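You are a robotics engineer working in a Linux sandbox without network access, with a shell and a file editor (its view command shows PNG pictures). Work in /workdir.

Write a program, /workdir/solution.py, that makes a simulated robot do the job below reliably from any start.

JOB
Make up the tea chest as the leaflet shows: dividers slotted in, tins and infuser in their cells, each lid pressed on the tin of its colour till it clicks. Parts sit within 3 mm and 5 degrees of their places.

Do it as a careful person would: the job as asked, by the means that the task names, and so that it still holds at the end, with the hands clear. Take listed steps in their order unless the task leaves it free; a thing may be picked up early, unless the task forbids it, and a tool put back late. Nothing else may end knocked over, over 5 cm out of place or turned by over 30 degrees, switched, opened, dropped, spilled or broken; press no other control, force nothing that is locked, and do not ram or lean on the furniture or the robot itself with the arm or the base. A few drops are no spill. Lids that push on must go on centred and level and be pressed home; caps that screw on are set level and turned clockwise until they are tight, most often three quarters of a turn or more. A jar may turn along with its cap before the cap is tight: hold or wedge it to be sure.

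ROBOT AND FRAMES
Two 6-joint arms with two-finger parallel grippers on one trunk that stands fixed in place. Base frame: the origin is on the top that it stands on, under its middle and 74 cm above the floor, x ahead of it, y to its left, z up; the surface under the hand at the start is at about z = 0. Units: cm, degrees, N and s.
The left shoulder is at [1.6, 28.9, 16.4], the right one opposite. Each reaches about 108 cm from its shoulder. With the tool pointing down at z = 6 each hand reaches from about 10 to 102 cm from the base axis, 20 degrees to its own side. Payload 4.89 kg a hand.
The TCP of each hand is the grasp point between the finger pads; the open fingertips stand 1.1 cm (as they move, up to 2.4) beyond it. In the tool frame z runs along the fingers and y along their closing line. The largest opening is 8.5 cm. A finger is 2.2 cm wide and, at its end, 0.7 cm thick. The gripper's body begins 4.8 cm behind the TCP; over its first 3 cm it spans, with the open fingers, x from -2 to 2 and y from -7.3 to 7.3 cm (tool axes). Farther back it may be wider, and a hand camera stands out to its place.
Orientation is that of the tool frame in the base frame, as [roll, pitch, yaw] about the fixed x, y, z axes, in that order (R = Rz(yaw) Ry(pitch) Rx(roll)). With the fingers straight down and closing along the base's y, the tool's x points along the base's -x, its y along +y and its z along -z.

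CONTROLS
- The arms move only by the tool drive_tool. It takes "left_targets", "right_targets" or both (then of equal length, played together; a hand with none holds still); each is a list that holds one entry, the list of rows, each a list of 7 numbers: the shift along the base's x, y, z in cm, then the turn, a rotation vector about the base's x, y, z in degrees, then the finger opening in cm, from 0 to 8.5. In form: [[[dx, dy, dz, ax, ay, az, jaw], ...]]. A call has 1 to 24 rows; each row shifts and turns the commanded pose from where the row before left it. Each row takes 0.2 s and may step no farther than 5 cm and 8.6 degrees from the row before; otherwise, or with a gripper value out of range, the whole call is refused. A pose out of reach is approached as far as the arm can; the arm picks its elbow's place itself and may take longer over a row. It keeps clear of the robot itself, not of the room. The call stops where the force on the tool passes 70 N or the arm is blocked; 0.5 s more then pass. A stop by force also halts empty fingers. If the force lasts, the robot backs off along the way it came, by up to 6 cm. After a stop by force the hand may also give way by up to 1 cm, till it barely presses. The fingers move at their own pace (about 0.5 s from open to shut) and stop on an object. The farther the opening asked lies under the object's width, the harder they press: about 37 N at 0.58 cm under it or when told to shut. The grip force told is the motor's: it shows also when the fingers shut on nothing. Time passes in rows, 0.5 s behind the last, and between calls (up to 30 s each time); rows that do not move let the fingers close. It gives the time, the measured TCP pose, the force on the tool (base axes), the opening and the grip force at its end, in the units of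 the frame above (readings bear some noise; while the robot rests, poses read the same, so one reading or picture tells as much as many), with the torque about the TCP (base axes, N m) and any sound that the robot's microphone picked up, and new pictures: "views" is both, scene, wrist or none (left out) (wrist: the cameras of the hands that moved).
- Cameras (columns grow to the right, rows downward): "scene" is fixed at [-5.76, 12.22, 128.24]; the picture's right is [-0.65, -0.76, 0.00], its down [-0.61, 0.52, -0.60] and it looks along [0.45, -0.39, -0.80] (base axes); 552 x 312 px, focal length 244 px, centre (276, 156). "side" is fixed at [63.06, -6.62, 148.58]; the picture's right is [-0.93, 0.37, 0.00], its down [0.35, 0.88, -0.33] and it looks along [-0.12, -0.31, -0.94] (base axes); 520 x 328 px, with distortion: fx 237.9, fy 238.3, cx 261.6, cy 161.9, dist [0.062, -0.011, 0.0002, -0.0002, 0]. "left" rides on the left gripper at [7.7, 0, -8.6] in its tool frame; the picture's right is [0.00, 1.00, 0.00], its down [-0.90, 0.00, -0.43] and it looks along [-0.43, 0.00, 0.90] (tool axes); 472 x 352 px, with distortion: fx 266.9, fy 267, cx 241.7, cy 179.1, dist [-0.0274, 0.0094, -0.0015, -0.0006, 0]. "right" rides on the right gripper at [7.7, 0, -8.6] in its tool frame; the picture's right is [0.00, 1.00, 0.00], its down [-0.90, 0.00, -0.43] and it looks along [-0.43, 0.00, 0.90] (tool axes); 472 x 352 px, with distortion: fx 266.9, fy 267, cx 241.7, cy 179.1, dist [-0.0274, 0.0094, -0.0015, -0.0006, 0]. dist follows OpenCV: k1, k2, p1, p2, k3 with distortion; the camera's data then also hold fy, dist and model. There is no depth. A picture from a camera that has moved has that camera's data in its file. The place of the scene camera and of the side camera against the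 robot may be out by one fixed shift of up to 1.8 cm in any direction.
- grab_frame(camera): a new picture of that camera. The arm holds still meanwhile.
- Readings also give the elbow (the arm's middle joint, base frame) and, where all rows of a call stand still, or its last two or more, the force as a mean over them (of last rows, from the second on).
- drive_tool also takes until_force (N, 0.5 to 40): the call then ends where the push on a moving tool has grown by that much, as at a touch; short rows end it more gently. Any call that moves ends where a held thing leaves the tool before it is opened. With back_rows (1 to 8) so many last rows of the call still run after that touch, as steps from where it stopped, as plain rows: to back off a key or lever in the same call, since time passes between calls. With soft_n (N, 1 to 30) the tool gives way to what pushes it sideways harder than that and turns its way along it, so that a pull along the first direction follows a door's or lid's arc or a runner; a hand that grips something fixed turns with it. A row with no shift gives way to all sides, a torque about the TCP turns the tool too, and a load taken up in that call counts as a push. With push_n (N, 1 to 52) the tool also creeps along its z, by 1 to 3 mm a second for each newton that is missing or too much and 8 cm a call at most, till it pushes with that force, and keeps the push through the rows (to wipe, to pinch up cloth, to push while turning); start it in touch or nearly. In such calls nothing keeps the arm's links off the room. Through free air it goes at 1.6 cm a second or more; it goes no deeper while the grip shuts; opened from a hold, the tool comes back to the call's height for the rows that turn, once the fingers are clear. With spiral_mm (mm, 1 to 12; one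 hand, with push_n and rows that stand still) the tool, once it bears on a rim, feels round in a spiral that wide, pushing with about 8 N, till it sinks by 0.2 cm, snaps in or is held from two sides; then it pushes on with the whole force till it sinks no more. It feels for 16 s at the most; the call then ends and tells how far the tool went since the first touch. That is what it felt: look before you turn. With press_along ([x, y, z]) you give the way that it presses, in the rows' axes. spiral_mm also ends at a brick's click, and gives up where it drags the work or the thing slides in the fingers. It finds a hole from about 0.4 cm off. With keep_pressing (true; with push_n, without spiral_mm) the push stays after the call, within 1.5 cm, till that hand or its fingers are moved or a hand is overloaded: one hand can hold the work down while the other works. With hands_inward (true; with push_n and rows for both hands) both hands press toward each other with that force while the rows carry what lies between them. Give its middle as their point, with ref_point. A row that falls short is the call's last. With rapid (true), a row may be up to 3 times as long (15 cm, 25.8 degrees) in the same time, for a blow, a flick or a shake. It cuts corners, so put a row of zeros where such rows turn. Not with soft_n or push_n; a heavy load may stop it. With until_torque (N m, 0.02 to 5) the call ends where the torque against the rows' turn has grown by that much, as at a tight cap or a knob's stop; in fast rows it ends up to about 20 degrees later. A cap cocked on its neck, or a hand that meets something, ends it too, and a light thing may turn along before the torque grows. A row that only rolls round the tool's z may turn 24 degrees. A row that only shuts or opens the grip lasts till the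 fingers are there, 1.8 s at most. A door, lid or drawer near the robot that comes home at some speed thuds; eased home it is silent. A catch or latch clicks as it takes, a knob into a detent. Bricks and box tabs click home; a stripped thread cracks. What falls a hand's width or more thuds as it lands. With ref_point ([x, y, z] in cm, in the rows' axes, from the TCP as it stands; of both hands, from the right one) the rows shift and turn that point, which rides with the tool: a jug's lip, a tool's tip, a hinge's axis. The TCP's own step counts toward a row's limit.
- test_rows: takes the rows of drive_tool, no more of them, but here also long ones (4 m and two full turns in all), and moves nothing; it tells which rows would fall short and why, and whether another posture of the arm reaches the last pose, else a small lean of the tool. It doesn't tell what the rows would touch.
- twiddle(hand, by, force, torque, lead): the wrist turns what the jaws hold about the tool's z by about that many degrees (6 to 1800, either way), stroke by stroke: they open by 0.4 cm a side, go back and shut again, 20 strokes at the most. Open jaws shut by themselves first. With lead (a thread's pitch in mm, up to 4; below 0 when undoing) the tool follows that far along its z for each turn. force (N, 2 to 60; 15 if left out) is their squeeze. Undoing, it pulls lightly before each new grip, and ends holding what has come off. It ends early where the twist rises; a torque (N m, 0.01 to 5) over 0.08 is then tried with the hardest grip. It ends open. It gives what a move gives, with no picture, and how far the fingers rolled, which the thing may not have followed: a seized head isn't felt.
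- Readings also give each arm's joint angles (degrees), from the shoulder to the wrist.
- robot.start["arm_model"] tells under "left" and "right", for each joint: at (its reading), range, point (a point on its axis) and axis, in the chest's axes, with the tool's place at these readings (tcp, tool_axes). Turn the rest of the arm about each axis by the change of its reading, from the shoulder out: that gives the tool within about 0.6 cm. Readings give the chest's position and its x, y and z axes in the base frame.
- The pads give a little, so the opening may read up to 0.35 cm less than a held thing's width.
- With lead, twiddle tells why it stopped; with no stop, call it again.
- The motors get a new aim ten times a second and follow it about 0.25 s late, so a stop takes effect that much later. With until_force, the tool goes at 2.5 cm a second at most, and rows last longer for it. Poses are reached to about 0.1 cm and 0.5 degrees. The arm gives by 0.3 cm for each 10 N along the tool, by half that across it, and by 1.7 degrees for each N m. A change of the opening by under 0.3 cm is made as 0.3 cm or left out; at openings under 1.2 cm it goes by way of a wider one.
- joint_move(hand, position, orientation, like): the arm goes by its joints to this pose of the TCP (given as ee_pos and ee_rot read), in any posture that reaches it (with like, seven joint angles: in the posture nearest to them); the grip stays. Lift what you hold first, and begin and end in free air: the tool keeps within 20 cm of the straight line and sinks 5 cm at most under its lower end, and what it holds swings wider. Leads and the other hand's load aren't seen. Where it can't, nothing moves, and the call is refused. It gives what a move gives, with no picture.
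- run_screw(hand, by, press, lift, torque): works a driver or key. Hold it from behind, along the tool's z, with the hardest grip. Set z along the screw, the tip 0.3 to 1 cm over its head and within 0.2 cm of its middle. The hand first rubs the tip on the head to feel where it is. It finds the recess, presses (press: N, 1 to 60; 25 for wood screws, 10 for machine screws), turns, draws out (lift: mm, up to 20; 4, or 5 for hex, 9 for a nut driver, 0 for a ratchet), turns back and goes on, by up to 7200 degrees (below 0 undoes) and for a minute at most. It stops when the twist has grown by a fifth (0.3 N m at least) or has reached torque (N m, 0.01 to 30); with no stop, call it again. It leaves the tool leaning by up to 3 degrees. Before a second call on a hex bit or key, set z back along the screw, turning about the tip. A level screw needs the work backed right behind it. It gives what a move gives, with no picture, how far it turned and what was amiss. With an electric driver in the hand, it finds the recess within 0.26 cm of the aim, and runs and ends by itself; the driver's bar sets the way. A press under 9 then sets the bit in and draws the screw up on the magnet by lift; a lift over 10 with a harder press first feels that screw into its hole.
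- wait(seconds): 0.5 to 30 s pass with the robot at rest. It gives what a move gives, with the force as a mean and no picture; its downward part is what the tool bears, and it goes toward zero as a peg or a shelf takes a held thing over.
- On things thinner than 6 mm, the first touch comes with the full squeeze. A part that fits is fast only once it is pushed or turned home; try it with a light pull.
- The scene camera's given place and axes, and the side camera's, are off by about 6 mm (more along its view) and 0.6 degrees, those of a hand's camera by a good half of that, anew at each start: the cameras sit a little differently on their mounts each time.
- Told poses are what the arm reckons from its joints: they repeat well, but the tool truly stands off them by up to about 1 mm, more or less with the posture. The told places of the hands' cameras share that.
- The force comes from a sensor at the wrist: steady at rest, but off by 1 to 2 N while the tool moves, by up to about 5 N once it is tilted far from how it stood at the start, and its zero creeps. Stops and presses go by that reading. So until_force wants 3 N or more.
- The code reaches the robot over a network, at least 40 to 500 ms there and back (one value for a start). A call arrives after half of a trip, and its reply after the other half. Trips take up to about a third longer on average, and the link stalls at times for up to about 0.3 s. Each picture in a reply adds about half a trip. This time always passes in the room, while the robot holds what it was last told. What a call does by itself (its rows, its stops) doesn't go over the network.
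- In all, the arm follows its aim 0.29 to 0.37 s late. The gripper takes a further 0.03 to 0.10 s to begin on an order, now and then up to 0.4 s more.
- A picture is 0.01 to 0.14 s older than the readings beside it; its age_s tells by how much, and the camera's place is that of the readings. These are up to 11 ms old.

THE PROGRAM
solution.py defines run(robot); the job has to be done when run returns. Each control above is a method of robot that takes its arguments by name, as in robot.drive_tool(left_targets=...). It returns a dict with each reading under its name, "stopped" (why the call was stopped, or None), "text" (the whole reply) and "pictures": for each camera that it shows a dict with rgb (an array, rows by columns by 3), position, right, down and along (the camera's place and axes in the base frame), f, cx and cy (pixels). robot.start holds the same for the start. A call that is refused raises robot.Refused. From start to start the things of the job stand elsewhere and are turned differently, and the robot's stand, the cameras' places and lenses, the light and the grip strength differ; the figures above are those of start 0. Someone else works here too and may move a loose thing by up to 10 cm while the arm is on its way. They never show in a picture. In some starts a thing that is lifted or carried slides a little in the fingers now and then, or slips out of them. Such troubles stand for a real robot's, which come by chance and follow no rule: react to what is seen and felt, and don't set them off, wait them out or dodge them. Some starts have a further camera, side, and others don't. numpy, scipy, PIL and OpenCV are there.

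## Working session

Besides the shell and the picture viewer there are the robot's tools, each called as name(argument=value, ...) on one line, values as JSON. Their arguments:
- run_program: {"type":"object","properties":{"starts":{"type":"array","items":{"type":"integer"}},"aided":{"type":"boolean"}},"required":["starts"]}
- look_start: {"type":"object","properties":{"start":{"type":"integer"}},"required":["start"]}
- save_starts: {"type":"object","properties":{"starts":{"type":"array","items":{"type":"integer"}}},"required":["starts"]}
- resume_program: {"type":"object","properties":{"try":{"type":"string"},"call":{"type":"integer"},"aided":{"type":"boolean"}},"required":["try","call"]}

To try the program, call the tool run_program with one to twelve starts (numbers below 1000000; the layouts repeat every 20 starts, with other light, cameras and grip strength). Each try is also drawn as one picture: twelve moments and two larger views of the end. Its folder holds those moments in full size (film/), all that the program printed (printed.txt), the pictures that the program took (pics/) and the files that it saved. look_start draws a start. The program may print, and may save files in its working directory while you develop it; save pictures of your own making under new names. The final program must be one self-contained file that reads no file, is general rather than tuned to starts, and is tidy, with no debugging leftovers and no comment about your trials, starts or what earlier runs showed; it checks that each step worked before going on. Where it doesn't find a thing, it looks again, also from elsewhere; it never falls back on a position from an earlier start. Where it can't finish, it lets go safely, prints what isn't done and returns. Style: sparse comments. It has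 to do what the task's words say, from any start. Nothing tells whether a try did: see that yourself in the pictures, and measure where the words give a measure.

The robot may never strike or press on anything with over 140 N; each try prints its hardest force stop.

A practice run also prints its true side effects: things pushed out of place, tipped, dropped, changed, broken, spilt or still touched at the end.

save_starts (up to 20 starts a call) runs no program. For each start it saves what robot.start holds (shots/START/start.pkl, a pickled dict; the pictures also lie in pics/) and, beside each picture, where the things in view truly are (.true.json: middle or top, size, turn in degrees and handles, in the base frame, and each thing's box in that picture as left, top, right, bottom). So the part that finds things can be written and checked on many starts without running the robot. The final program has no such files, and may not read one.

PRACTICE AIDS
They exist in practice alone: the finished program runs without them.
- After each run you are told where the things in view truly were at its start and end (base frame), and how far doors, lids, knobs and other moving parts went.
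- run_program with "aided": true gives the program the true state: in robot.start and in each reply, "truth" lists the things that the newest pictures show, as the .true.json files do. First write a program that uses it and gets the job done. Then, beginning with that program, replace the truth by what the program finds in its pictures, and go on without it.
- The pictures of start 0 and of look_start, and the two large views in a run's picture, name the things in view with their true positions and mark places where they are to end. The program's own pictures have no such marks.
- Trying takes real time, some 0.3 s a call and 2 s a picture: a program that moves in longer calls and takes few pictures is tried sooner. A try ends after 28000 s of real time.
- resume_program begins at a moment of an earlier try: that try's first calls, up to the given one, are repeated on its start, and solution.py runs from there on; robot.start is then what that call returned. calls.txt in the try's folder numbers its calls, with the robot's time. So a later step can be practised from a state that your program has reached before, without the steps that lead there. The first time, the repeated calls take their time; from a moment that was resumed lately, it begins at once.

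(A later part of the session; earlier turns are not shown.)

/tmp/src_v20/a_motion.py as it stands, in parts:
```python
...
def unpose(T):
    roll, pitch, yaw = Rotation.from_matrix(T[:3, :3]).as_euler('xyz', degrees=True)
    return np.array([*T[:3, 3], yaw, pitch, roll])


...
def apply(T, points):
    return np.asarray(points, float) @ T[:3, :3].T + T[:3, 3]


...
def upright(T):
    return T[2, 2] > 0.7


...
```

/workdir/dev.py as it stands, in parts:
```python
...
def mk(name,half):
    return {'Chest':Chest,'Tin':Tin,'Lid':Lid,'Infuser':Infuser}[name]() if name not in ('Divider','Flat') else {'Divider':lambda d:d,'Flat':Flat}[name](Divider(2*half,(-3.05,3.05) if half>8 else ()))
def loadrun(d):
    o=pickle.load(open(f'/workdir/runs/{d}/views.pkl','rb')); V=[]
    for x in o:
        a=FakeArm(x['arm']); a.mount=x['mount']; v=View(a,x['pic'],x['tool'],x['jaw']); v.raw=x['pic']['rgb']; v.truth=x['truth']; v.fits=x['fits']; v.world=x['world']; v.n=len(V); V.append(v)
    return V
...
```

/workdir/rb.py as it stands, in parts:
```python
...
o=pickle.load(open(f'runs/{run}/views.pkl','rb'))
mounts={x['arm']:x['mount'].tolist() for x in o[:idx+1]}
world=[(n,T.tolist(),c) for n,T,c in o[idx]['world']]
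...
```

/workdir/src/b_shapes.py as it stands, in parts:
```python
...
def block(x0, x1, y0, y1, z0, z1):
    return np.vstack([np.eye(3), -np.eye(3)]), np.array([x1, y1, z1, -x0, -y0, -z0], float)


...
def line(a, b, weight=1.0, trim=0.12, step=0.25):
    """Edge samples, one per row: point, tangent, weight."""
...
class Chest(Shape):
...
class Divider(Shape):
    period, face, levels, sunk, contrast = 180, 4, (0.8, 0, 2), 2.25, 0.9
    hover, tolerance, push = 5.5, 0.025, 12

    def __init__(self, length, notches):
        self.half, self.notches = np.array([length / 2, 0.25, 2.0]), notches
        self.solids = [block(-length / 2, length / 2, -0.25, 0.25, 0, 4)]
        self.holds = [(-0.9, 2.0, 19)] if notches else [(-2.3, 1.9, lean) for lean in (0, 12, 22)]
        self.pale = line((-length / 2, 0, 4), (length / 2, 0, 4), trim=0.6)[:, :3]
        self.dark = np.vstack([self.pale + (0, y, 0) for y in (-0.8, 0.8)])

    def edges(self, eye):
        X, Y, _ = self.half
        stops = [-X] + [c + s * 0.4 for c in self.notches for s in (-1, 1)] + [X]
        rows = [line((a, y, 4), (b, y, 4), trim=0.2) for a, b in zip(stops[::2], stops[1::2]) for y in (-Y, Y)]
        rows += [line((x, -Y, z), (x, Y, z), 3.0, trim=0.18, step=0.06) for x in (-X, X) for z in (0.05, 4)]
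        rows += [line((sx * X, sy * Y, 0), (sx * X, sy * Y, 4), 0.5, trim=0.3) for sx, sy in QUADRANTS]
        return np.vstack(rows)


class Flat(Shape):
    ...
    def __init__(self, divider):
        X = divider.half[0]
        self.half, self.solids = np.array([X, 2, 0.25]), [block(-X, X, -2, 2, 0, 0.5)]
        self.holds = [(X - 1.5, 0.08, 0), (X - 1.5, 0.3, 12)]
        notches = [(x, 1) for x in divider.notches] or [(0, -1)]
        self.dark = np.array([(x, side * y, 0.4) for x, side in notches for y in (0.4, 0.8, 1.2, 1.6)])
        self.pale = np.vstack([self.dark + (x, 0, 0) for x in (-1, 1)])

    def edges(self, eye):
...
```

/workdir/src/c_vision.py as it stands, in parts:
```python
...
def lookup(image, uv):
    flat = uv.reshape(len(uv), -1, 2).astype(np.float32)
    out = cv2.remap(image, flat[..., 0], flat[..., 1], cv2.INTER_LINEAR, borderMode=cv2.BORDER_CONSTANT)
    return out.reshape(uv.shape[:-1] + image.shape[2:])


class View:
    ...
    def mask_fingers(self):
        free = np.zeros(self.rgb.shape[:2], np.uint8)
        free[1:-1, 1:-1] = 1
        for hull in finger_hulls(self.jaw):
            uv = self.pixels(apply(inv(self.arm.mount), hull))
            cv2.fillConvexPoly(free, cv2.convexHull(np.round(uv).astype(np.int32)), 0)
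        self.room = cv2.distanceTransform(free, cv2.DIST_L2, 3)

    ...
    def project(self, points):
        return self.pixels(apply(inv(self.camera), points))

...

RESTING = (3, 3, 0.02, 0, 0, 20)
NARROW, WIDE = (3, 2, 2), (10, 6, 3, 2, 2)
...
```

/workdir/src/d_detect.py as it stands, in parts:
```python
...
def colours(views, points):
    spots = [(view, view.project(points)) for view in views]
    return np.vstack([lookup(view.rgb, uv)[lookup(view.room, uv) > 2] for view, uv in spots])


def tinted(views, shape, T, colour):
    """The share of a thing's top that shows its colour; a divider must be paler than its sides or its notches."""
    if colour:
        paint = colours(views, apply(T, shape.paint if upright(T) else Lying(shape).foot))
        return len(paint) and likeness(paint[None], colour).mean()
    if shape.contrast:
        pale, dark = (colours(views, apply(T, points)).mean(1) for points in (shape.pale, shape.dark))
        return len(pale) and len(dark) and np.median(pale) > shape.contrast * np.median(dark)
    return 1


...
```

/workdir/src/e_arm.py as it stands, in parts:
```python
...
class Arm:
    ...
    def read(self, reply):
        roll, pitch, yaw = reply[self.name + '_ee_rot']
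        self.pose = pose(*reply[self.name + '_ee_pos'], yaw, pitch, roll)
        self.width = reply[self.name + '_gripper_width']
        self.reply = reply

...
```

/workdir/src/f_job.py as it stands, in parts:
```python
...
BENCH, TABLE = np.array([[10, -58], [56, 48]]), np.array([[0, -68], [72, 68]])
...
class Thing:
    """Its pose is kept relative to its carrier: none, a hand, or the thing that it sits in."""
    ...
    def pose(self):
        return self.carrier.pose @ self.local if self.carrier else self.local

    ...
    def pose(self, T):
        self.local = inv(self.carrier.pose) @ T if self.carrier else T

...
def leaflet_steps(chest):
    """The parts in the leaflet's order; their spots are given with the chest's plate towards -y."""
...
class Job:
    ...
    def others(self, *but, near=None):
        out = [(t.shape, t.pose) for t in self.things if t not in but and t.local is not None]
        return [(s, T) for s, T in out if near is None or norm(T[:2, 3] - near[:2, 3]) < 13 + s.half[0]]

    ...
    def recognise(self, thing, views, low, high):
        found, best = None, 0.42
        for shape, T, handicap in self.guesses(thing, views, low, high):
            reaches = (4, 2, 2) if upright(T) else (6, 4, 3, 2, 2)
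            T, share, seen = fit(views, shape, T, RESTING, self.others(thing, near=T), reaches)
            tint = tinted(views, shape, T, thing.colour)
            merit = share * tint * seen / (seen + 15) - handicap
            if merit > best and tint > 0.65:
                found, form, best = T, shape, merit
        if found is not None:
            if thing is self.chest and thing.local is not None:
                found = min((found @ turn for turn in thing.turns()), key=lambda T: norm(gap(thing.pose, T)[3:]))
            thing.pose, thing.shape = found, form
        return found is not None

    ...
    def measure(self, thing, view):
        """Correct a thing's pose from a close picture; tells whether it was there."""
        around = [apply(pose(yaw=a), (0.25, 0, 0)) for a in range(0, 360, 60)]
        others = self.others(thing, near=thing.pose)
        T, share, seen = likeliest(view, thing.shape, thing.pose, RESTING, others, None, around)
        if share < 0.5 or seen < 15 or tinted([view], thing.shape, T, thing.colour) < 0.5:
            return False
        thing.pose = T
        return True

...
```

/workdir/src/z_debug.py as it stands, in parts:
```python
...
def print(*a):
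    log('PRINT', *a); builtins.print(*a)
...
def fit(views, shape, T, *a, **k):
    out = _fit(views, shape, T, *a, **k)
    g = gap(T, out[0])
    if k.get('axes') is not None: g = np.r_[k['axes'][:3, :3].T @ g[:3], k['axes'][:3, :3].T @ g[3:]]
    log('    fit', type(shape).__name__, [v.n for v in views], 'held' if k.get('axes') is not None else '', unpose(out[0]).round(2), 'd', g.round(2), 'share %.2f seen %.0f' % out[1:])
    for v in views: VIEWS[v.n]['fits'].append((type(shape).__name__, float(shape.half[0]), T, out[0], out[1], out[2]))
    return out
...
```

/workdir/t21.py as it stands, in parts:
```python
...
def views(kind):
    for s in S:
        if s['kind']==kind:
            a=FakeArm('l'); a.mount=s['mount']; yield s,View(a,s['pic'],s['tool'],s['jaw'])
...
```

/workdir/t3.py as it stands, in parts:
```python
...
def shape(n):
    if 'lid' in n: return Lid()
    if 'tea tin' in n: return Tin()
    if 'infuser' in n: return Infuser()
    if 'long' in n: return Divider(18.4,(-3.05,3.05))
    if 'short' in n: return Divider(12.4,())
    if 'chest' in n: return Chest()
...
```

View /workdir/v/a.png

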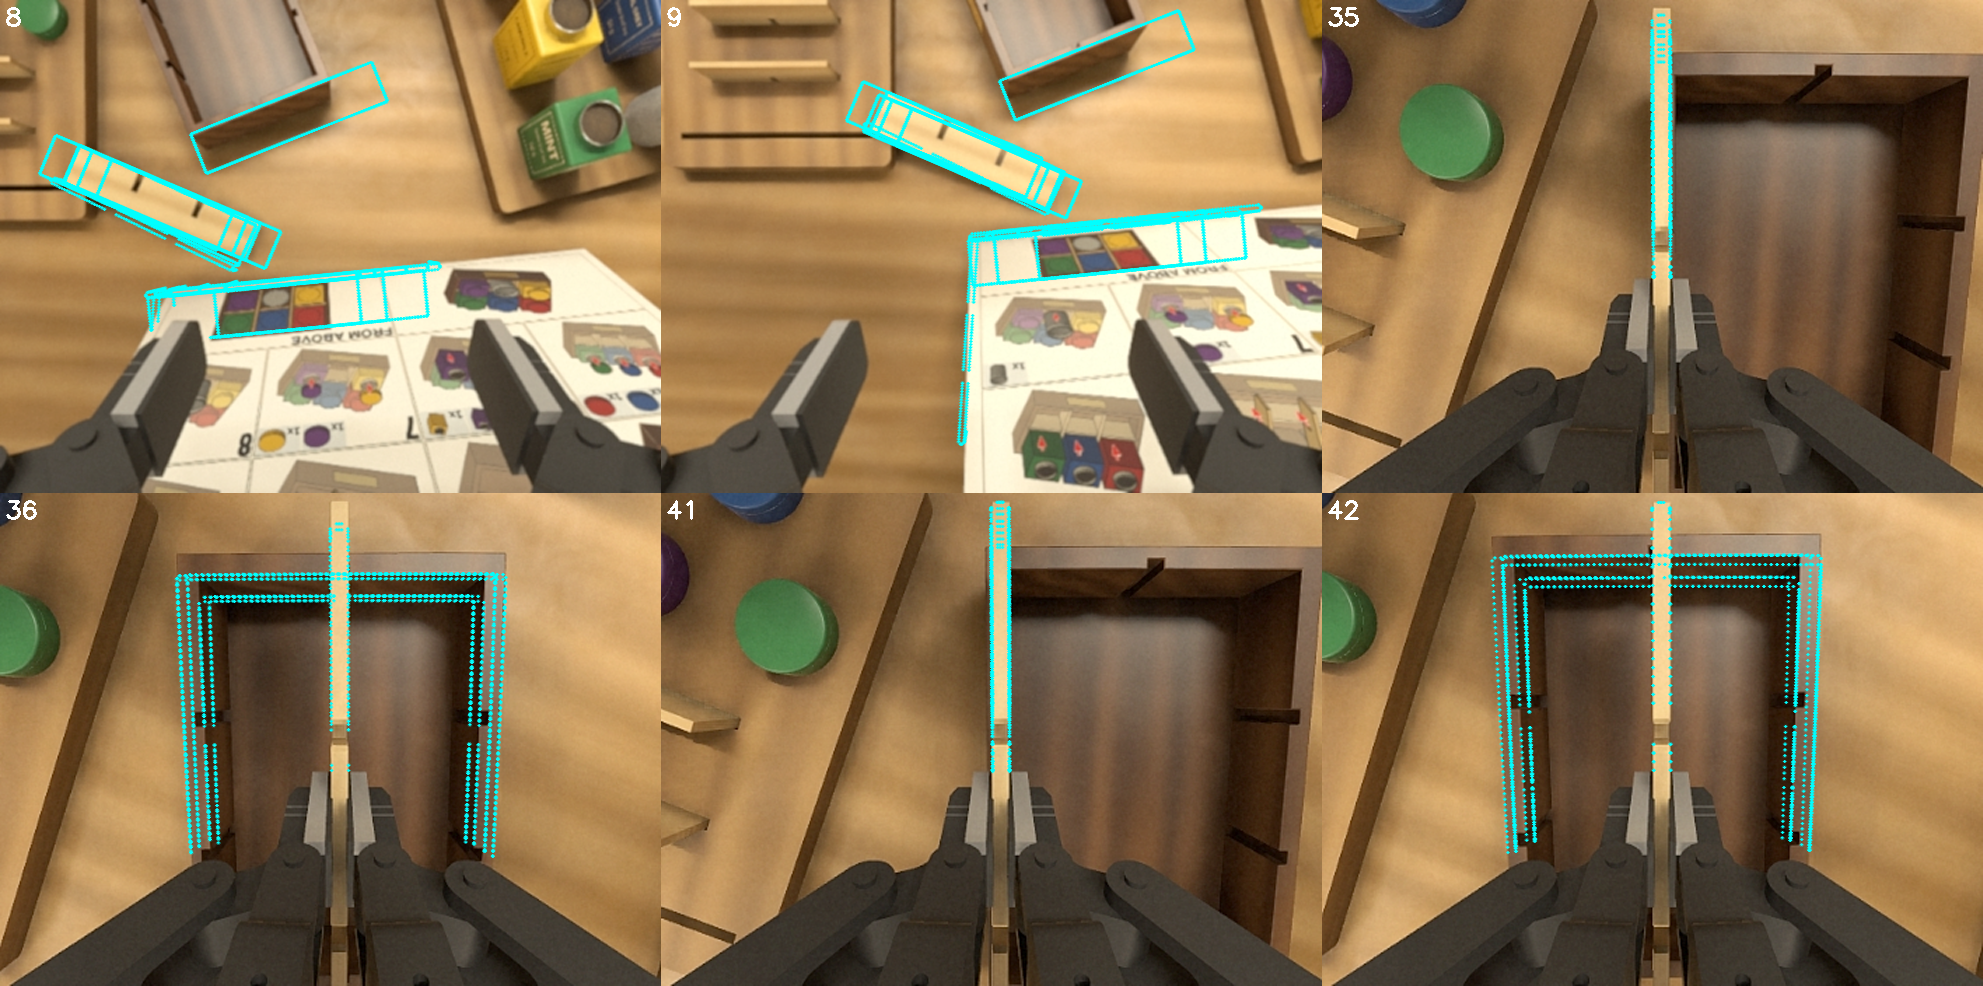

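```bash
cd /workdir; sed -i 's/for x in o\[:idx+1\]}/for x in o}/' rb.py; cat dev.py t12.py; sed -n 320,336p runs/037_start50/log.txt | cut -c1-150; ls runs/*/views.pkl | tr '\n' ' '
```

```text
import pickle, glob, sys
for f in sorted(glob.glob('/workdir/src/[a-y]_*.py')): exec(open(f).read())
np.set_printoptions(suppress=True,precision=3,linewidth=170)
class FakeArm:
    def __init__(s,n): s.name=n; s.mount=MOUNT.copy(); s.gain=np.ones(3)
def load(path):
    o=pickle.load(open(path,'rb')); arms={n:FakeArm(n) for n in ('left','right')}
    V=[]
    for d in o:
        v=View(arms[d['arm']],d['pic'],d['tool'],d['jaw']); v.tag=d.get('tag'); v.truth=d.get('truth'); v.raw=d['pic']['rgb']; v.jaw=d['jaw']; V.append(v)
    return arms,V
def tpose(t): return pose(t['centre'][0],t['centre'][1],t['foot_top_z'][0],t['yaw'])
def truth(V,name):
    for v in V:
        for t in v.truth:
            if t['name']==name: return tpose(t)
def draw(v,items,others=(),z=3,crop=None,mask=False,gamma=1):
    im=cv2.resize(v.raw[:,:,::-1],None,fx=z,fy=z,interpolation=cv2.INTER_CUBIC)
    if gamma!=1: im=(255*(im/255.)**gamma).astype(np.uint8)
    if mask:
        m=cv2.resize((v.room>0).astype(np.uint8),None,fx=z,fy=z,interpolation=cv2.INTER_NEAREST)
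        cs,_=cv2.findContours(m,cv2.RETR_LIST,cv2.CHAIN_APPROX_NONE); cv2.drawContours(im,cs,-1,(255,0,255),1)
    allu=[]
    for sh,T in items:
        P,uv,n,w=v.edges(sh,T,others); allu.append(uv)
        for p in (uv+.5)*z-.5: cv2.circle(im,(int(p[0]*16),int(p[1]*16)),16,(255,255,0),-1,cv2.LINE_AA,4)
    if crop:
        c=(v.project(apply(items[0][1],(0,0,items[0][0].half[2]*1.3)))*z).astype(int); h=crop*z
        im=cv2.copyMakeBorder(im,2000,2000,2000,2000,0)[2000+c[1]-h:2000+c[1]+h,2000+c[0]-h:2000+c[0]+h]
    return im
def sheet(ims,cols,name='a'):
    ims=list(ims)
    while len(ims)%cols: ims.append(ims[0]*0)
    cv2.imwrite(f'/workdir/v/{name}.png',np.vstack([np.hstack(ims[i:i+cols]) for i in range(0,len(ims),cols)]))
def calib(arms,V,verbose=False):
    C=truth(V,'wooden tea chest'); out={}
    for n,a in arms.items():
        vs=[v for v in V if v.arm is a and v.tag in ('chest','survey')]
        T,sh,seen=fit(vs,Chest(),C,reaches=(12,8,5,3,2,2),calibrate=True)
        for v in V: v.mask_fingers()
        T,sh,seen=fit(vs,Chest(),T,reaches=(2,2),calibrate=True)
        out[n]=T
        if verbose:
            print(n,unpose(T),'share %.2f'%sh,gap(np.eye(4),inv(MOUNT)@a.mount))
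            print('   ',np.array([gap(T,fit([v],Chest(),T,reaches=(2,2))[0])[[0,1,5]] for v in vs]).T.round(3).tolist())
    return out
def mk(name,half):
    return {'Chest':Chest,'Tin':Tin,'Lid':Lid,'Infuser':Infuser}[name]() if name not in ('Divider','Flat') else {'Divider':lambda d:d,'Flat':Flat}[name](Divider(2*half,(-3.05,3.05) if half>8 else ()))
def loadrun(d):
    o=pickle.load(open(f'/workdir/runs/{d}/views.pkl','rb')); V=[]
    for x in o:
        a=FakeArm(x['arm']); a.mount=x['mount']; v=View(a,x['pic'],x['tool'],x['jaw']); v.raw=x['pic']['rgb']; v.truth=x['truth']; v.fits=x['fits']; v.world=x['world']; v.n=len(V); V.append(v)
    return V
def show(V,idx,z=2,cols=2,fits=True,name='a',gamma=.85):
    ims=[]
    for i in idx:
        v=V[i]; im=draw(v,[(mk(f[0],f[1]),f[3]) for f in v.fits] if fits else [],z=z,gamma=gamma)
        cv2.putText(im,str(i),(5,25),0,.8,(255,255,255),2); ims.append(im)
    sheet(ims,cols,name)
def loadpics(d,names,jaw=8.4):
    import json
    V=[]
    for n in names:
        f=glob.glob(f'/workdir/runs/{d}/pics/{n:03d}_*.json')[0]; j=json.load(open(f)); j['rgb']=cv2.imread(f[:-4]+'png')[:,:,::-1].copy()
        C=np.eye(4); C[:3,:3]=np.array([j['right'],j['down'],j['along']]).T; C[:3,3]=j['position']
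        v=View(FakeArm('x'),j,C@inv(MOUNT),jaw); v.raw=j['rgb']; v.n=len(V); V.append(v)
    return V
from dev import *
import time
def job():
    j=Job.__new__(Job); j.chest=Thing('chest',Chest()); j.parts=leaflet_steps(j.chest); j.things=[j.chest]+j.parts; return j
for d in sys.argv[1:]:
    V=loadrun(d); k=next(v.n for v in V if all(p is not None for n,p,c in v.world))
    mounts={v.arm.name:v.arm.mount for v in V[k:]}
    vs=V[:6]
    for v in vs: v.arm.mount=mounts.get(v.arm.name,v.arm.mount); v.mask_fingers()
    j=job(); j.chest.pose=V[k].world[0][1]; o=[]
    for part in sorted(j.parts, key=lambda part: -part.shape.half.prod()):
        ok=j.recognise(part,vs,*BENCH)
        e=min(norm(gap(p,part.pose)[:3]) for n,p,c in V[k].world if n==part.name) if ok else -1
        o.append(f'{e:.2f}')
    print(d,*o)
PICK long divider
  #44 test right every row is in reach
  #45 t269 r 20 [ -5.29   8.09 -16.39]  -> [53.74 -0.55 10.61 95.1  19.1  -0.1 ] w 3.0 g 0.0 F [0.5, 0.0, 1.0] M [0.07, 0.09, -0.02]  
  #46 t270 r 2 [0. 0. 0.] {'views': 'wrist'} -> [53.74 -0.56 10.61 95.1  19.1  -0.1 ] w 3.0 g 0.0 F [0.7, -0.1, 1.0] M [0.07, 0.11, -0.03]  
  view 10
    fit Divider [10]  [53.44 -0.42  0.8  95.18  0.    0.  ] d [-0.19  0.03  0.    0.    0.    0.05] share 0.54 seen 134
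    fit Divider [10]  [53.99 -1.01  0.8  95.16  0.    0.  ] d [ 0.36 -0.56 -0.    0.    0.    0.04] share 0.75 seen 139
    fit Divider [10]  [53.93 -0.38  0.8  95.18  0.    0.  ] d [ 0.05  0.07 -0.    0.    0.    0.06] share 0.74 seen 134
    fit Divider [10]  [53.92 -0.23  0.8  95.17  0.    0.  ] d [ 0.16  0.01 -0.    0.    0.    0.05] share 0.73 seen 132
    fit Divider [10]  [53.43 -0.27  0.8  95.16  0.    0.  ] d [-0.08 -0.04  0.    0.    0.    0.04] share 0.53 seen 132
    fit Divider [10]  [53.44 -0.43  0.8  95.17  0.    0.  ] d [0.06 0.02 0.   0.   0.   0.04] share 0.54 seen 134
    fit Divider [10]  [53.47 -0.72  0.8  95.16  0.    0.  ] d [-0.04 -0.05  0.    0.    0.    0.04] share 0.55 seen 137
    fit Divider [10]  [53.97 -0.75  0.8  95.15  0.    0.  ] d [ 0.21 -0.09 -0.    0.    0.    0.03] share 0.70 seen 137
  #47 t272 r 5 [ 0.23  0.06 -0.52]  -> [53.97 -0.47 10.15 95.1  19.1  -0.1 ] w 1.93 g 0.1 F [0.4, 0.2, 1.3] M [0.04, 0.1, -0.02]  
  #48 t275 r 11 [-0.02 -0.02 -5.05] {'until_force': 6} -> [53.92 -0.49  6.34 95.1  19.1  -0.1 ] w 1.93 g 0.1 F [0.6, -0.4, 0.1] M [0.06, 0.09, -0.03] 
PRINT long divider: the fingers met something
RECOVER long divider
runs/005_start0/views.pkl runs/005_start1/views.pkl runs/005_start15/views.pkl runs/005_start4/views.pkl runs/005_start5/views.pkl runs/005_start9/views.pkl runs/006_start0/views.pkl runs/006_start13/views.pkl runs/006_start5/views.pkl runs/006_start9/views.pkl runs/007_start0/views.pkl runs/008_start0/views.pkl runs/009_start0/views.pkl runs/013_start0/views.pkl runs/014_start0/views.pkl runs/014_start1/views.pkl runs/014_start15/views.pkl runs/014_start4/views.pkl runs/014_start5/views.pkl runs/014_start9/views.pkl runs/017_start10/views.pkl runs/017_start11/views.pkl runs/017_start12/views.pkl runs/017_start2/views.pkl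 runs/017_start3/views.pkl runs/017_start6/views.pkl runs/017_start7/views.pkl runs/017_start8/views.pkl runs/023_start11/views.pkl runs/023_start12/views.pkl runs/023_start13/views.pkl runs/023_start14/views.pkl runs/023_start16/views.pkl runs/023_start2/views.pkl runs/026_start13/views.pkl runs/027_start13/views.pkl runs/028_start13/views.pkl runs/029_start13/views.pkl runs/030_start13/views.pkl runs/031_start17/views.pkl runs/031_start18/views.pkl runs/031_start19/views.pkl runs/031_start23/views.pkl runs/031_start24/views.pkl runs/031_start25/views.pkl runs/031_start29/views.pkl runs/031_start35/views.pkl runs/034_start50/views.pkl runs/035_start54/views.pkl runs/036_start54/views.pkl runs/037_start50/views.pkl 
```

```bash
cd /workdir; cat > t31.py <<'EOF'
from dev import *
def groups(vs,sh,T):
    X=sh.half[0]; out=[]
    def med(P):
        c=colours(vs,apply(T,P)); return np.median(c.mean(1)) if len(c) else np.nan
    pale=med(sh.pale)
    for y in (-.8,.8): out.append(pale/med(sh.pale+(0,y,0)))
    for s in (-1,1):
        d=np.array([.4,.6,.8,1.0]); 
        out.append(med(np.c_[s*(X-d),0*d,4+0*d])/med(np.c_[s*(X+d),0*d,4+0*d]))
    c=colours(vs,apply(T,sh.pale)); c=np.median(c,0)
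    return np.array(out).round(2), (c.max()-c.min())/c.max()
rows=[];close=[]
for d in [r.split('/')[1] for r in sorted(glob.glob('runs/0[123]*/views.pkl')) if r[5:8] in ('017','023','031','034')]:
    V=loadrun(d); k=next(v.n for v in V if all(p is not None for n,p,c in v.world))
    mounts={v.arm.name:v.arm.mount for v in V[k:]}
    vs=V[:6]
    for v in vs: v.arm.mount=mounts.get(v.arm.name,v.arm.mount); v.mask_fingers()
    for i in (1,2,3):
        sh=mk('Divider',9.2 if i==1 else 6.2); T=V[k].world[i][1]
        T,share,seen=fit(vs,sh,T,RESTING,(),(4,2,2))
        g,s=groups(vs,sh,T); rows.append([share,*g,s])
    f=V[k].fits[0]
    if f[0]=='Divider':
        sh=mk(f[0],f[1]); b=max(V[k].fits,key=lambda f:f[4]); g,s=groups([V[k]],sh,b[3]); close.append([b[4],*g,s])
for R in (np.array(rows),np.array(close)):
    print(len(R)); print(np.nanpercentile(R,[0,5,25,50,100],axis=0).round(2))
V=loadrun('037_start50')
sh=mk('Divider',9.2)
for T in (pose(53.63,-.45,.8,95.12),pose(53.53,.09,2,95.25),pose(53.08,5.03,2,95.36)): print(groups(V[8:10],sh,T))
print(groups(V[10:11],sh,pose(53.99,-1.01,.8,95.16)))
fl=mk('Flat',9.2)
for vs in (V[8:10],V[5:8]):
  for z in (0,2):
    for play in (RESTING,(3,3,1,10,10,20)):
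        T,share,seen=fit(vs,fl,pose(46.2,-11.4,z,66),play,(),(6,4,3,2,2)); print(unpose(T),share,seen,tinted(vs,fl,T,None),tinted(vs,fl,T@pose(yaw=180),None))
EOF
time python t31.py 2>&1 | grep -v Warn
```

```text
Traceback (most recent call last):
  File "/workdir/t31.py", line 23, in <module>
    f=V[k].fits[0]
      ~~~~~~~~~^^^
IndexError: list index out of range
real	0m1.837s
user	0m1.348s
sys	0m0.654s
```

```bash
cd /workdir; python - <<'EOF'
s=open('t31.py').read()
s=s.replace("    f=V[k].fits[0]\n","    k=next(v.n for v in V[k:] if v.fits and v.fits[0][0]=='Divider'); f=V[k].fits[0]\n")
open('t31.py','w').write(s)
EOF
time python t31.py 2>&1 | grep -v Warn
```

```text
69
[[0.83 1.75 1.49 1.32 1.5  0.36]
 [0.87 2.01 1.58 1.4  1.57 0.39]
 [0.9  2.41 1.68 1.46 1.73 0.44]
 [0.92 3.27 1.75 1.54 1.94 0.47]
 [0.97 5.49 2.01 1.88 2.85 0.52]]
23
[[0.93 2.29 1.24 1.23 1.43 0.41]
 [0.95 2.37 1.31 1.25 1.46 0.44]
 [0.95 2.65 1.48 1.32 1.52 0.48]
 [0.96 3.01 1.6  1.59 1.55 0.5 ]
 [0.98 4.26 1.99 1.67 1.74 0.53]]
(array([1.36, 1.21, 1.25, 1.  ], dtype=float32), np.float32(0.37641203))
(array([1.07, 1.17, 1.28, 0.98], dtype=float32), np.float32(0.40123877))
(array([0.74, 1.18, 1.  , 1.02], dtype=float32), np.float32(0.39710045))
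(array([1.44, 1.54, 1.61,  nan], dtype=float32), np.float32(0.2383488))
[ 46.229 -11.416   0.006  66.456   0.      0.   ] 0.6037859848190783 356.0 True False
[ 46.231 -11.42    1.053  66.281   6.308  -1.02 ] 0.9647453308062404 355.9913764291469 True False
[ 46.374 -11.413   1.995  65.251   0.      0.   ] 0.6524919095277368 356.0 True False
[ 46.231 -11.42    1.059  66.278   6.302  -1.005] 0.9648823857981956 355.9913440206418 True False
[ 46.569 -11.339   0.003  67.848   0.      0.   ] 0.6923151438797148 305.0 True False
[ 46.244 -11.447   1.036  66.42    6.003  -2.967] 0.9605329050237454 304.7897037782474 True False
[ 45.865 -11.19    1.997  69.312   0.      0.   ] 0.6578770391979805 301.0 True False
[ 46.237 -11.446   1.053  66.43    5.999  -2.878] 0.9610702711601947 304.7768456684796 True False
real	0m6.959s
user	0m5.621s
sys	0m1.469s
```

```bash
cd /workdir; cat > t32.py <<'EOF'
from dev import *
ims=[]
for d in [r.split('/')[1] for r in sorted(glob.glob('runs/0[123]*/views.pkl')) if r[5:8] in ('017','023','031','034')]:
    V=loadrun(d)
    v=next(v for v in V if v.world[1][2] in ('left','right')); sh=mk('Divider',9.2); T=v.fits[0][3]
    e=v.project(apply(T,[(-9.2,0,4),(9.2,0,4)])); s=1 if e[1,1]<e[0,1] else -1
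    xs=np.arange(1.8,4.3,.02); prof=lookup(cv2.cvtColor(v.raw,cv2.COLOR_RGB2GRAY).astype(np.float32),v.project(apply(T,np.c_[s*xs,0*xs,4+0*xs])))
    g=np.gradient(cv2.GaussianBlur(prof[None],(0,0),2)[0])
    print(d,e[:,1].min().round(1),xs[g.argmin()].round(2),xs[g.argmax()].round(2),g.min().round(1),g.max().round(1), prof[::8].round())
EOF
python t32.py
```

```text
017_start10 -11.3 2.74 3.32 -6.7 10.4 [168. 170. 170. 172. 173. 166. 132. 132. 126.  93. 146. 189. 188. 189. 191. 193.]
017_start11 -4.2 2.78 3.36 -6.9 7.7 [160. 163. 164. 167. 169. 169. 147. 116. 112.  93. 128. 167. 177. 177. 179. 181.]
017_start12 -20.6 2.74 3.34 -6.7 9.0 [150. 156. 156. 161. 162. 156. 124. 112. 111.  87. 144. 167. 170. 171. 171. 168.]
017_start2 -28.7 2.78 3.36 -8.1 10.3 [163. 161. 166. 168. 167. 166. 147. 121. 119. 101. 144. 171. 171. 173. 176. 177.]
017_start3 -13.2 2.78 3.52 -6.0 6.3 [102.  98. 101.  99.  98.  99. 102.  86.  82.  78.  73. 108. 110. 111. 113. 112.]
017_start6 -25.1 3.18 3.32 -5.8 5.6 [115. 113. 110. 110. 109. 106.  94.  94.  93.  57.  94. 118. 118. 120. 121. 124.]
017_start7 -20.9 3.22 3.36 -7.6 9.4 [149. 148. 152. 150. 153. 148. 122. 124. 127.  98. 137. 157. 155. 156. 158. 154.]
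017_start8 -23.6 2.74 3.34 -8.5 9.2 [142. 143. 148. 150. 150. 147. 106. 106. 104.  91. 133. 165. 163. 164. 167. 167.]
023_start11 40.2 2.82 3.5 -7.4 6.8 [139. 142. 146. 147. 151. 156. 150.  97. 116. 115. 121. 164. 171. 172. 176. 177.]
023_start12 29.0 2.78 3.48 -6.7 6.1 [125. 129. 130. 136. 140. 139. 118.  82. 102. 107. 115. 157. 158. 162. 163. 164.]
023_start13 23.2 2.7 3.42 -3.4 3.2 [89. 93. 97. 98. 96. 90. 67. 57. 63. 64. 81. 96. 97. 97. 96. 99.]
023_start14 15.0 2.84 3.56 -11.8 7.1 [143. 151. 154. 151. 157. 159. 162.  77.  69. 117. 121. 149. 170. 174. 176. 182.]
023_start16 6.4 2.76 3.5 -3.3 5.0 [ 95.  99. 103. 103. 106. 100.  85.  76.  73.  80.  65.  96.  95.  95.  95.  97.]
023_start2 23.5 2.78 3.5 -8.9 6.7 [140. 143. 144. 147. 154. 150. 133.  90.  84. 115. 120. 161. 159. 166. 167. 167.]
031_start17 42.9 2.78 3.48 -6.6 4.3 [121. 125. 126. 128. 133. 127. 110.  74.  77. 102. 110. 141. 143. 146. 147. 149.]
031_start18 39.5 2.78 3.06 -9.3 6.1 [130. 133. 132. 133. 138. 136. 123.  70.  97. 104. 110. 147. 148. 150. 150. 149.]
031_start19 36.3 2.78 3.5 -10.4 6.1 [129. 139. 135. 139. 142. 146. 133.  79.  98. 105. 126. 162. 160. 164. 165. 163.]
031_start23 28.0 2.78 3.48 -5.2 3.1 [80. 81. 88. 86. 87. 96. 85. 61. 51. 57. 60. 79. 80. 80. 81. 83.]
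031_start24 16.9 2.74 3.48 -4.0 6.3 [76. 79. 83. 85. 86. 85. 69. 56. 60. 69. 61. 99. 95. 96. 95. 94.]
031_start25 18.3 2.82 3.52 -10.0 6.3 [111. 114. 115. 115. 117. 119. 129.  63.  92.  95.  96. 129. 134. 135. 138. 140.]
031_start29 19.6 2.74 3.46 -5.5 4.2 [79. 86. 92. 96. 97. 96. 67. 58. 60. 62. 64. 89. 86. 85. 89. 86.]
031_start35 44.3 2.8 3.52 -11.1 8.4 [147. 150. 155. 155. 154. 155. 151.  85.  78. 118. 126. 169. 173. 174. 176. 179.]
034_start50 29.8 2.82 3.54 -10.5 8.6 [161. 165. 166. 173. 176. 175. 166.  96.  94. 131. 135. 178. 189. 189. 192. 192.]
```

```bash
cd /workdir; python - <<'EOF'
import cv2,glob,numpy as np
ims=[]
for s in range(40,60):
    d=glob.glob(f'runs/03[23]_start{s}')[0]
    f=sorted(glob.glob(d+'/pics/*_right.png'))[2]
    im=cv2.resize(cv2.imread(f),None,fx=.62,fy=.62,interpolation=cv2.INTER_AREA); cv2.putText(im,str(s),(3,18),0,.6,(255,255,255),2); ims.append(im)
cv2.imwrite('v/a.png',np.vstack([np.hstack(ims[i:i+5]) for i in range(0,20,5)]))
EOF
```

```text
(no output)
```

View /workdir/v/a.png

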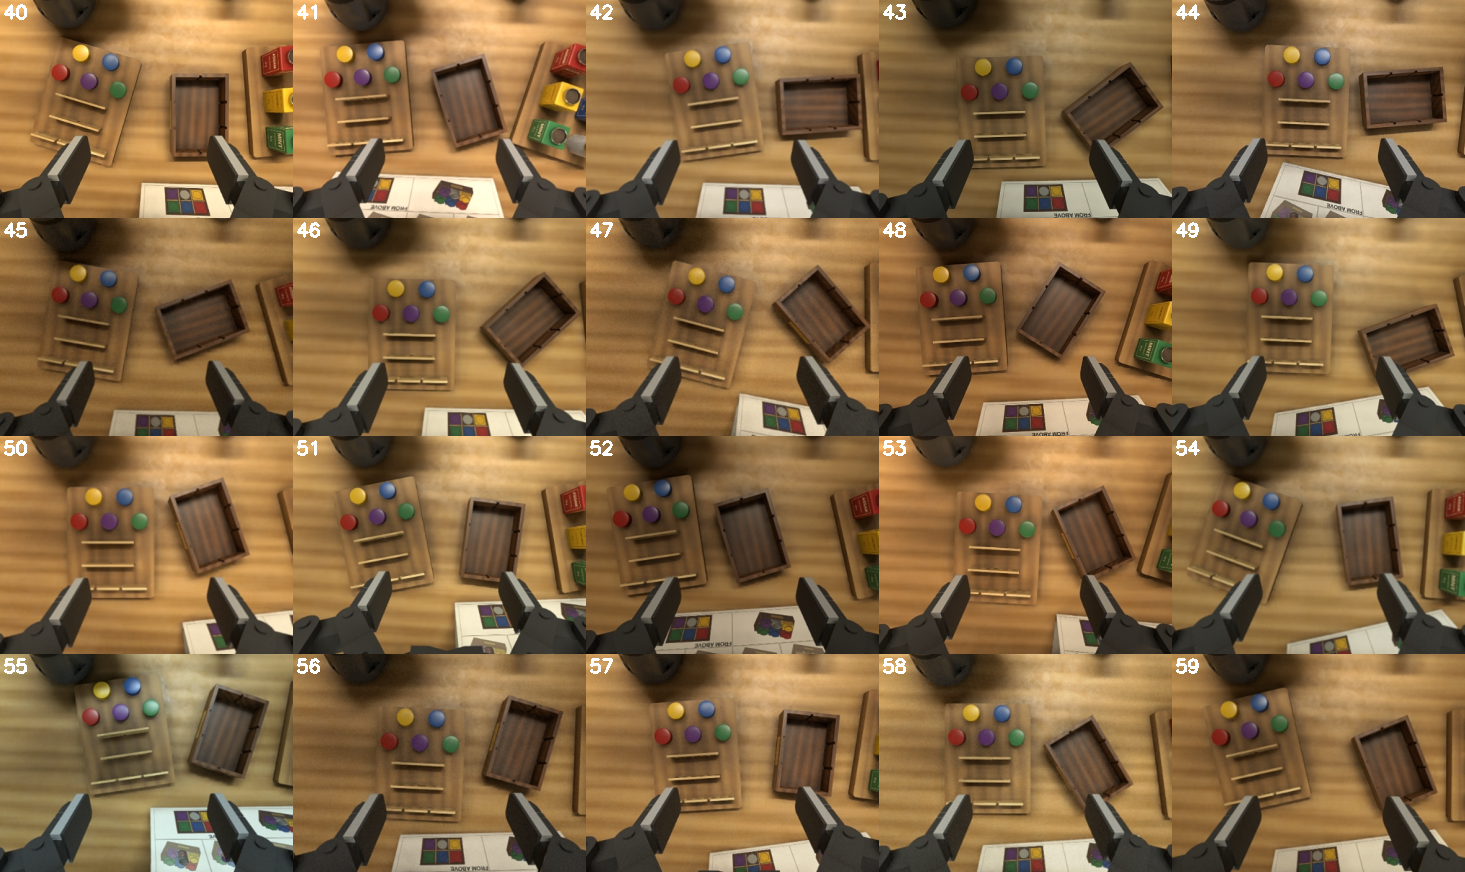

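```bash
cd /workdir; python - <<'EOF'
import re
def sub(f,a,b):
    s=open(f).read(); assert s.count(a)==1,(f,a,s.count(a)); open(f,'w').write(s.replace(a,b))
B,D,F,C='src/b_shapes.py','src/d_detect.py','src/f_job.py','src/c_vision.py'
sub(B,"180, 4, (0.8, 0, 2), 2.25, 0.9","180, 4, (0.8, 0, 2), 2.25, 1.08")
sub(B,"""        self.half, self.notches = np.array([length / 2, 0.25, 2.0]), notches
        self.solids = [block(-length / 2, length / 2, -0.25, 0.25, 0, 4)]
""","""        X = length / 2
        self.half, self.notches, self.solids = np.array([X, 0.25, 2]), notches, [block(-X, X, -0.25, 0.25, 0, 4)]
""")
sub(B,"""        self.pale = line((-length / 2, 0, 4), (length / 2, 0, 4), trim=0.6)[:, :3]
        self.dark = np.vstack([self.pale + (0, y, 0) for y in (-0.8, 0.8)])
""","""        self.pale = line((-X, 0, 4), (X, 0, 4), trim=0.6)[:, :3]
        self.dark = [self.pale + (0, y, 0) for y in (-0.8, 0.8)]
        self.dark += [[(s * (X + x), 0, 4) for x in (0.4, 0.6, 0.8, 1)] for s in (-1, 1)]
""")
sub(B,"""        self.dark = np.array([(x, side * y, 0.4) for x, side in notches for y in (0.4, 0.8, 1.2, 1.6)])
        self.pale = np.vstack([self.dark + (x, 0, 0) for x in (-1, 1)])
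""","""        self.dark = [np.array([(x, side * y, 0.4) for x, side in notches for y in (0.4, 0.8, 1.2, 1.6)])]
        self.pale = np.vstack([self.dark[0] + (x, 0, 0) for x in (-1, 1)])
""")
sub(D,"""        pale, dark = (colours(views, apply(T, points)).mean(1) for points in (shape.pale, shape.dark))
        return len(pale) and len(dark) and np.median(pale) > shape.contrast * np.median(dark)
""","""        pale, *dark = (colours(views, apply(T, points)).mean(1) for points in (shape.pale, *shape.dark))
        dark = [np.median(light) for light in dark if len(light)]
        return len(pale) and len(dark) and np.median(pale) > shape.contrast * max(dark)
""")
sub(D,"a divider must be paler than its sides or its notches","a divider must be paler than what borders it")
sub(C,"RESTING = (3, 3, 0.02, 0, 0, 20)","RESTING, PROPPED = (3, 3, 0.02, 0, 0, 20), (3, 3, 1, 10, 10, 20)")
sub(F,"""            reaches = (4, 2, 2) if upright(T) else (6, 4, 3, 2, 2)
            T, share, seen = fit(views, shape, T, RESTING, self.others(thing, near=T), reaches)
""","""            flat = isinstance(shape, Flat)
            reaches = (4, 2, 2) if upright(T) and not flat else (6, 4, 3, 2, 2)
            T, share, seen = fit(views, shape, T, PROPPED if flat else RESTING, self.others(thing, near=T), reaches)
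""")
EOF
cat > t33.py <<'EOF'
from dev import *
def groups(vs,sh,T):
    pale,*dark=(colours(vs,apply(T,p)).mean(1) for p in (sh.pale,*sh.dark))
    return [np.median(pale)/np.median(d) if len(d) else np.nan for d in dark]
rows=[];close=[];inplace=[]
for d in [r.split('/')[1] for r in sorted(glob.glob('runs/0[123]*/views.pkl')) if r[5:8] in ('017','023','031','034')]:
    V=loadrun(d); k=next(v.n for v in V if all(p is not None for n,p,c in v.world))
    mounts={v.arm.name:v.arm.mount for v in V[k:]}
    vs=V[:6]
    for v in vs: v.arm.mount=mounts.get(v.arm.name,v.arm.mount); v.mask_fingers()
    for i in (1,2,3):
        sh=mk('Divider',9.2 if i==1 else 6.2); T=V[k].world[i][1]
        T,share,seen=fit(vs,sh,T,RESTING,(),(4,2,2)); rows.append(groups(vs,sh,T))
    for v in V[k:]:
        if v.fits and v.fits[0][0]=='Divider' and v.jaw>2 and len(v.fits)<10:
            b=max(v.fits,key=lambda f:f[4]); (close if len(v.fits)==8 else inplace).append(groups([v],mk(b[0],b[1]),b[3]))
for R in (np.array(rows),np.array(close),np.array(inplace)):
    print(len(R)); print(np.nanpercentile(R,[0,5,25,50,100],axis=0).round(2))
def job():
    j=Job.__new__(Job); j.chest=Thing('chest',Chest()); j.parts=leaflet_steps(j.chest); j.things=[j.chest]+j.parts; return j
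V=loadrun('037_start50')
for idx,area in (([5,6,7],BENCH),([8,9],([34,-26],[62,2])),([17,18],([40,-15],[68,13]))):
    j=job()
    for t,(n,T,c) in zip(j.things,V[8].world): t.pose=T; t.origin=T
    print(j.recognise(j.parts[0],[V[i] for i in idx],*area),type(j.parts[0].shape).__name__,unpose(j.parts[0].pose))
EOF
time python t33.py 2>&1 | grep -v Warn
```

```text
69
[[1.75 1.49 1.33 1.44]
 [2.01 1.58 1.35 1.48]
 [2.41 1.68 1.44 1.68]
 [3.27 1.75 1.55 1.85]
 [5.49 2.01 2.06 2.67]]
27
[[1.96 1.15 1.23 0.84]
 [2.09 1.18 1.23 0.97]
 [2.72 1.29 1.29 1.05]
 [3.35 1.36 1.39 1.16]
 [4.97 1.66 1.98 1.37]]
130
[[ 1.69  1.05  1.01  0.8 ]
 [ 2.08  1.12  1.14  0.94]
 [ 2.81  1.71  1.21  1.16]
 [ 3.32  3.79  1.37  1.49]
 [12.74 12.71  3.83  3.94]]
True Flat [ 46.244 -11.447   1.035  66.42    5.994  -2.969]
True Flat [ 46.231 -11.421   1.053  66.278   6.3    -1.043]
True Flat [ 46.182 -11.436   0.947  66.296   6.664  -0.17 ]
real	0m20.773s
user	0m19.461s
sys	0m1.543s
```

```bash
cd /workdir; python - <<'EOF'
def sub(f,a,b):
    s=open(f).read(); assert s.count(a)==1,(f,a,s.count(a)); open(f,'w').write(s.replace(a,b))
B,D='src/b_shapes.py','src/d_detect.py'
sub(B,"""        self.pale = line((-X, 0, 4), (X, 0, 4), trim=0.6)[:, :3]
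        self.dark = [self.pale + (0, y, 0) for y in (-0.8, 0.8)]
        self.dark += [[(s * (X + x), 0, 4) for x in (0.4, 0.6, 0.8, 1)] for s in (-1, 1)]
""","""        top = line((-X, 0, 4), (X, 0, 4), trim=0.4)[:, :3]
        self.borders = [(top, top + (0, y, 0)) for y in (-0.8, 0.8)]
        self.borders += [(top[:4], top[:4] - (1.5, 0, 0)), (top[-4:], top[-4:] + (1.5, 0, 0))]
""")
sub(B,"""        self.dark = [np.array([(x, side * y, 0.4) for x, side in notches for y in (0.4, 0.8, 1.2, 1.6)])]
        self.pale = np.vstack([self.dark[0] + (x, 0, 0) for x in (-1, 1)])
""","""        gaps = np.array([(x, side * y, 0.4) for x, side in notches for y in (0.4, 0.8, 1.2, 1.6)])
        self.borders = [(gaps + (x, 0, 0), gaps) for x in (-1, 1)]
""")
sub(B,"2.25, 1.08","2.25, 1.05")
sub(D,"""        pale, *dark = (colours(views, apply(T, points)).mean(1) for points in (shape.pale, *shape.dark))
        dark = [np.median(light) for light in dark if len(light)]
        return len(pale) and len(dark) and np.median(pale) > shape.contrast * max(dark)
""","""        pairs = [[colours(views, apply(T, points)).mean(1) for points in border] for border in shape.borders]
        ratios = [np.median(pale) / np.median(dark + 1) for pale, dark in pairs if len(pale) and len(dark)]
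        return min(ratios, default=0) > shape.contrast
""")
s=open('t33.py').read()
s=s.replace("""    pale,*dark=(colours(vs,apply(T,p)).mean(1) for p in (sh.pale,*sh.dark))
    return [np.median(pale)/np.median(d) if len(d) else np.nan for d in dark]""","""    pairs = [[colours(vs, apply(T, points)).mean(1) for points in border] for border in sh.borders]
    return [np.median(p)/np.median(d+1) if len(d) and len(p) else np.nan for p,d in pairs]""")
s=s.replace("(close if len(v.fits)==8 else inplace).append(groups([v],mk(b[0],b[1]),b[3]))","g=groups([v],mk(b[0],b[1]),b[3]); (close if len(v.fits)==8 else inplace).append(g)\n            if np.nanmin(g)<1.15: print(d,v.n,len(v.fits),unpose(b[3]),np.round(g,2),b[4])")
s+="""
sh=mk('Divider',9.2)
for T in (pose(53.63,-.45,.8,95.12),pose(53.53,.09,2,95.25),pose(53.08,5.03,2,95.36)): print(groups(V[8:10],sh,T))
"""
open('t33.py','w').write(s)
EOF
time python t33.py 2>&1 | grep -v Warn
```

```text
017_start11 22 2 [ 38.075 -34.901   0.794 101.408   0.      0.   ] [1.96 1.05 1.2  1.47] 0.8542726316669691
017_start12 20 2 [ 37.255 -39.719   0.801  98.627   0.      0.   ] [1.9  1.02 1.09 1.56] 0.7700857850415793
017_start12 90 2 [ 31.837 -40.517   0.797  98.561   0.      0.   ] [1.64 1.08 1.06 1.43] 0.8566299497332943
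017_start3 43 2 [36.907 -2.255  0.746 37.362  0.     0.   ] [7.51 3.05 2.71 1.09] 0.9648843036336808
017_start6 27 2 [30.586  3.684  0.858 42.524  0.     0.   ] [4.83 2.96 2.24 1.09] 0.985251149234162
017_start8 28 2 [ 37.71  -36.622   0.794  94.146   0.      0.   ] [2.52 1.13 1.21 1.52] 0.9141180878049568
017_start8 32 2 [ 32.236 -36.998   0.797  94.164   0.      0.   ] [2.01 1.09 1.07 1.47] 0.8676157920293052
023_start11 20 2 [ 38.1   -34.882   0.792 101.307   0.      0.   ] [2.05 1.05 1.17 1.52] 0.8441359705315756
023_start11 24 2 [ 32.703 -36.01    0.796 101.388   0.      0.   ] [1.95 1.11 1.09 1.43] 0.8753929712208345
023_start12 20 2 [ 37.254 -39.728   0.798  98.41    0.      0.   ] [1.89 1.02 1.09 1.53] 0.774818596482716
023_start12 24 2 [ 31.826 -40.504   0.797  98.445   0.      0.   ] [1.69 1.04 1.01 1.42] 0.8352355062028123
023_start2 34 2 [  33.549   -2.439    0.75  -176.215    0.       0.   ] [5.01 6.33 1.   2.35] 0.9656471585318459
023_start2 35 2 [ 38.177 -24.708   0.801  98.19    0.      0.   ] [2.3  1.13 1.38 1.53] 0.8713005256423167
023_start2 38 2 [  33.144    3.651    0.759 -176.284    0.       0.   ] [4.8  5.09 1.02 2.22] 0.9701496247124769
031_start19 20 8 [ 36.859 -35.424   0.794 102.803   0.      0.   ] [1.97 1.13 1.2  1.54] 0.8986097881457226
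031_start23 25 2 [36.858 -2.306  0.771 37.259  0.     0.   ] [6.01 2.65 2.63 1.1 ] 0.9622887395042019
031_start24 23 2 [31.358  3.205  0.766  4.263  0.     0.   ] [7.2  6.96 2.03 1.13] 0.9826611075898539
031_start24 27 2 [31.81  -2.788  0.757  4.334  0.     0.   ] [5.82 5.12 1.99 0.92] 0.9882020840883792
69
[[1.73 1.48 1.31 1.47]
 [1.98 1.57 1.39 1.53]
 [2.37 1.66 1.44 1.7 ]
 [3.18 1.73 1.52 1.89]
 [5.25 1.98 1.84 2.7 ]]
27
[[1.92 1.13 1.2  1.21]
 [2.05 1.16 1.25 1.22]
 [2.67 1.28 1.33 1.35]
 [3.25 1.35 1.36 1.49]
 [4.78 1.65 1.59 1.58]]
130
[[ 1.64  1.02  1.    0.92]
 [ 2.03  1.1   1.09  1.18]
 [ 2.77  1.66  1.33  1.43]
 [ 3.2   3.66  1.42  1.62]
 [11.52 12.09  2.73  2.65]]
True Flat [ 46.244 -11.447   1.035  66.42    5.994  -2.969]
True Flat [ 46.231 -11.421   1.053  66.278   6.3    -1.043]
True Flat [ 46.182 -11.436   0.947  66.296   6.664  -0.17 ]
[np.float32(1.2200466), np.float32(1.1996338), np.float32(1.2427573), np.float32(1.0025136)]
[np.float32(0.948425), np.float32(1.159286), np.float32(1.2640696), np.float32(0.9737391)]
[np.float32(0.7412512), np.float32(1.1791735), np.float32(0.9959439), np.float32(1.0165588)]
real	0m20.558s
user	0m19.324s
sys	0m1.447s
```

```bash
cd /workdir; python - <<'EOF'
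def sub(f,a,b):
    s=open(f).read(); assert s.count(a)==1,(f,a,s.count(a)); open(f,'w').write(s.replace(a,b))
sub('src/b_shapes.py',"2.25, 1.05","2.25, 1.12")
sub('src/f_job.py',"if share < 0.5 or seen < 15 or tinted([view], thing.shape, T, thing.colour) < 0.5:","if share < 0.5 or seen < 15 or (thing.colour and tinted([view], thing.shape, T, thing.colour) < 0.5):")
EOF
python t12.py 031_start17 031_start18 031_start19 031_start23 031_start24 031_start25 031_start29 031_start35 2>&1 | grep -v Warn
python rb.py 034_start50 16 "for p, a in zip(job.parts, [(48, -12, 0, 70, -28), (46, 10, 0, 100, -28), (33, -3, 4.8, 50, 28)]):
    topple(job, p, *a)
    persist(p.name, lambda again: job.install(p, True), 3)"; python -m py_compile solution.py
```

```text
031_start17 0.00 0.00 0.00 0.00 0.00 0.00 0.00 0.00 0.00 0.00 0.00 0.00 0.00 0.00
031_start18 0.00 0.00 0.00 0.00 0.00 0.00 0.00 0.00 0.00 0.00 0.00 0.00 0.00 0.00
031_start19 0.00 0.00 0.00 0.00 0.00 0.00 0.00 0.00 0.00 0.00 0.00 0.00 0.00 0.00
031_start23 0.00 0.00 0.00 0.00 0.00 0.00 0.00 0.00 0.00 0.00 0.00 0.00 0.00 0.00
031_start24 0.00 0.00 0.00 0.00 0.00 0.00 0.00 0.00 0.00 0.00 0.00 0.00 0.00 0.00
031_start25 0.00 0.00 0.00 0.00 0.00 0.00 0.00 0.00 0.00 0.00 0.00 0.00 0.00 0.00
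031_start29 0.00 0.00 0.00 0.00 0.00 0.00 0.00 0.00 0.00 0.00 0.00 0.00 0.00 0.00
031_start35 0.00 0.00 0.00 0.00 0.00 0.00 0.00 0.00 0.00 0.00 0.00 0.00 0.00 0.00
```

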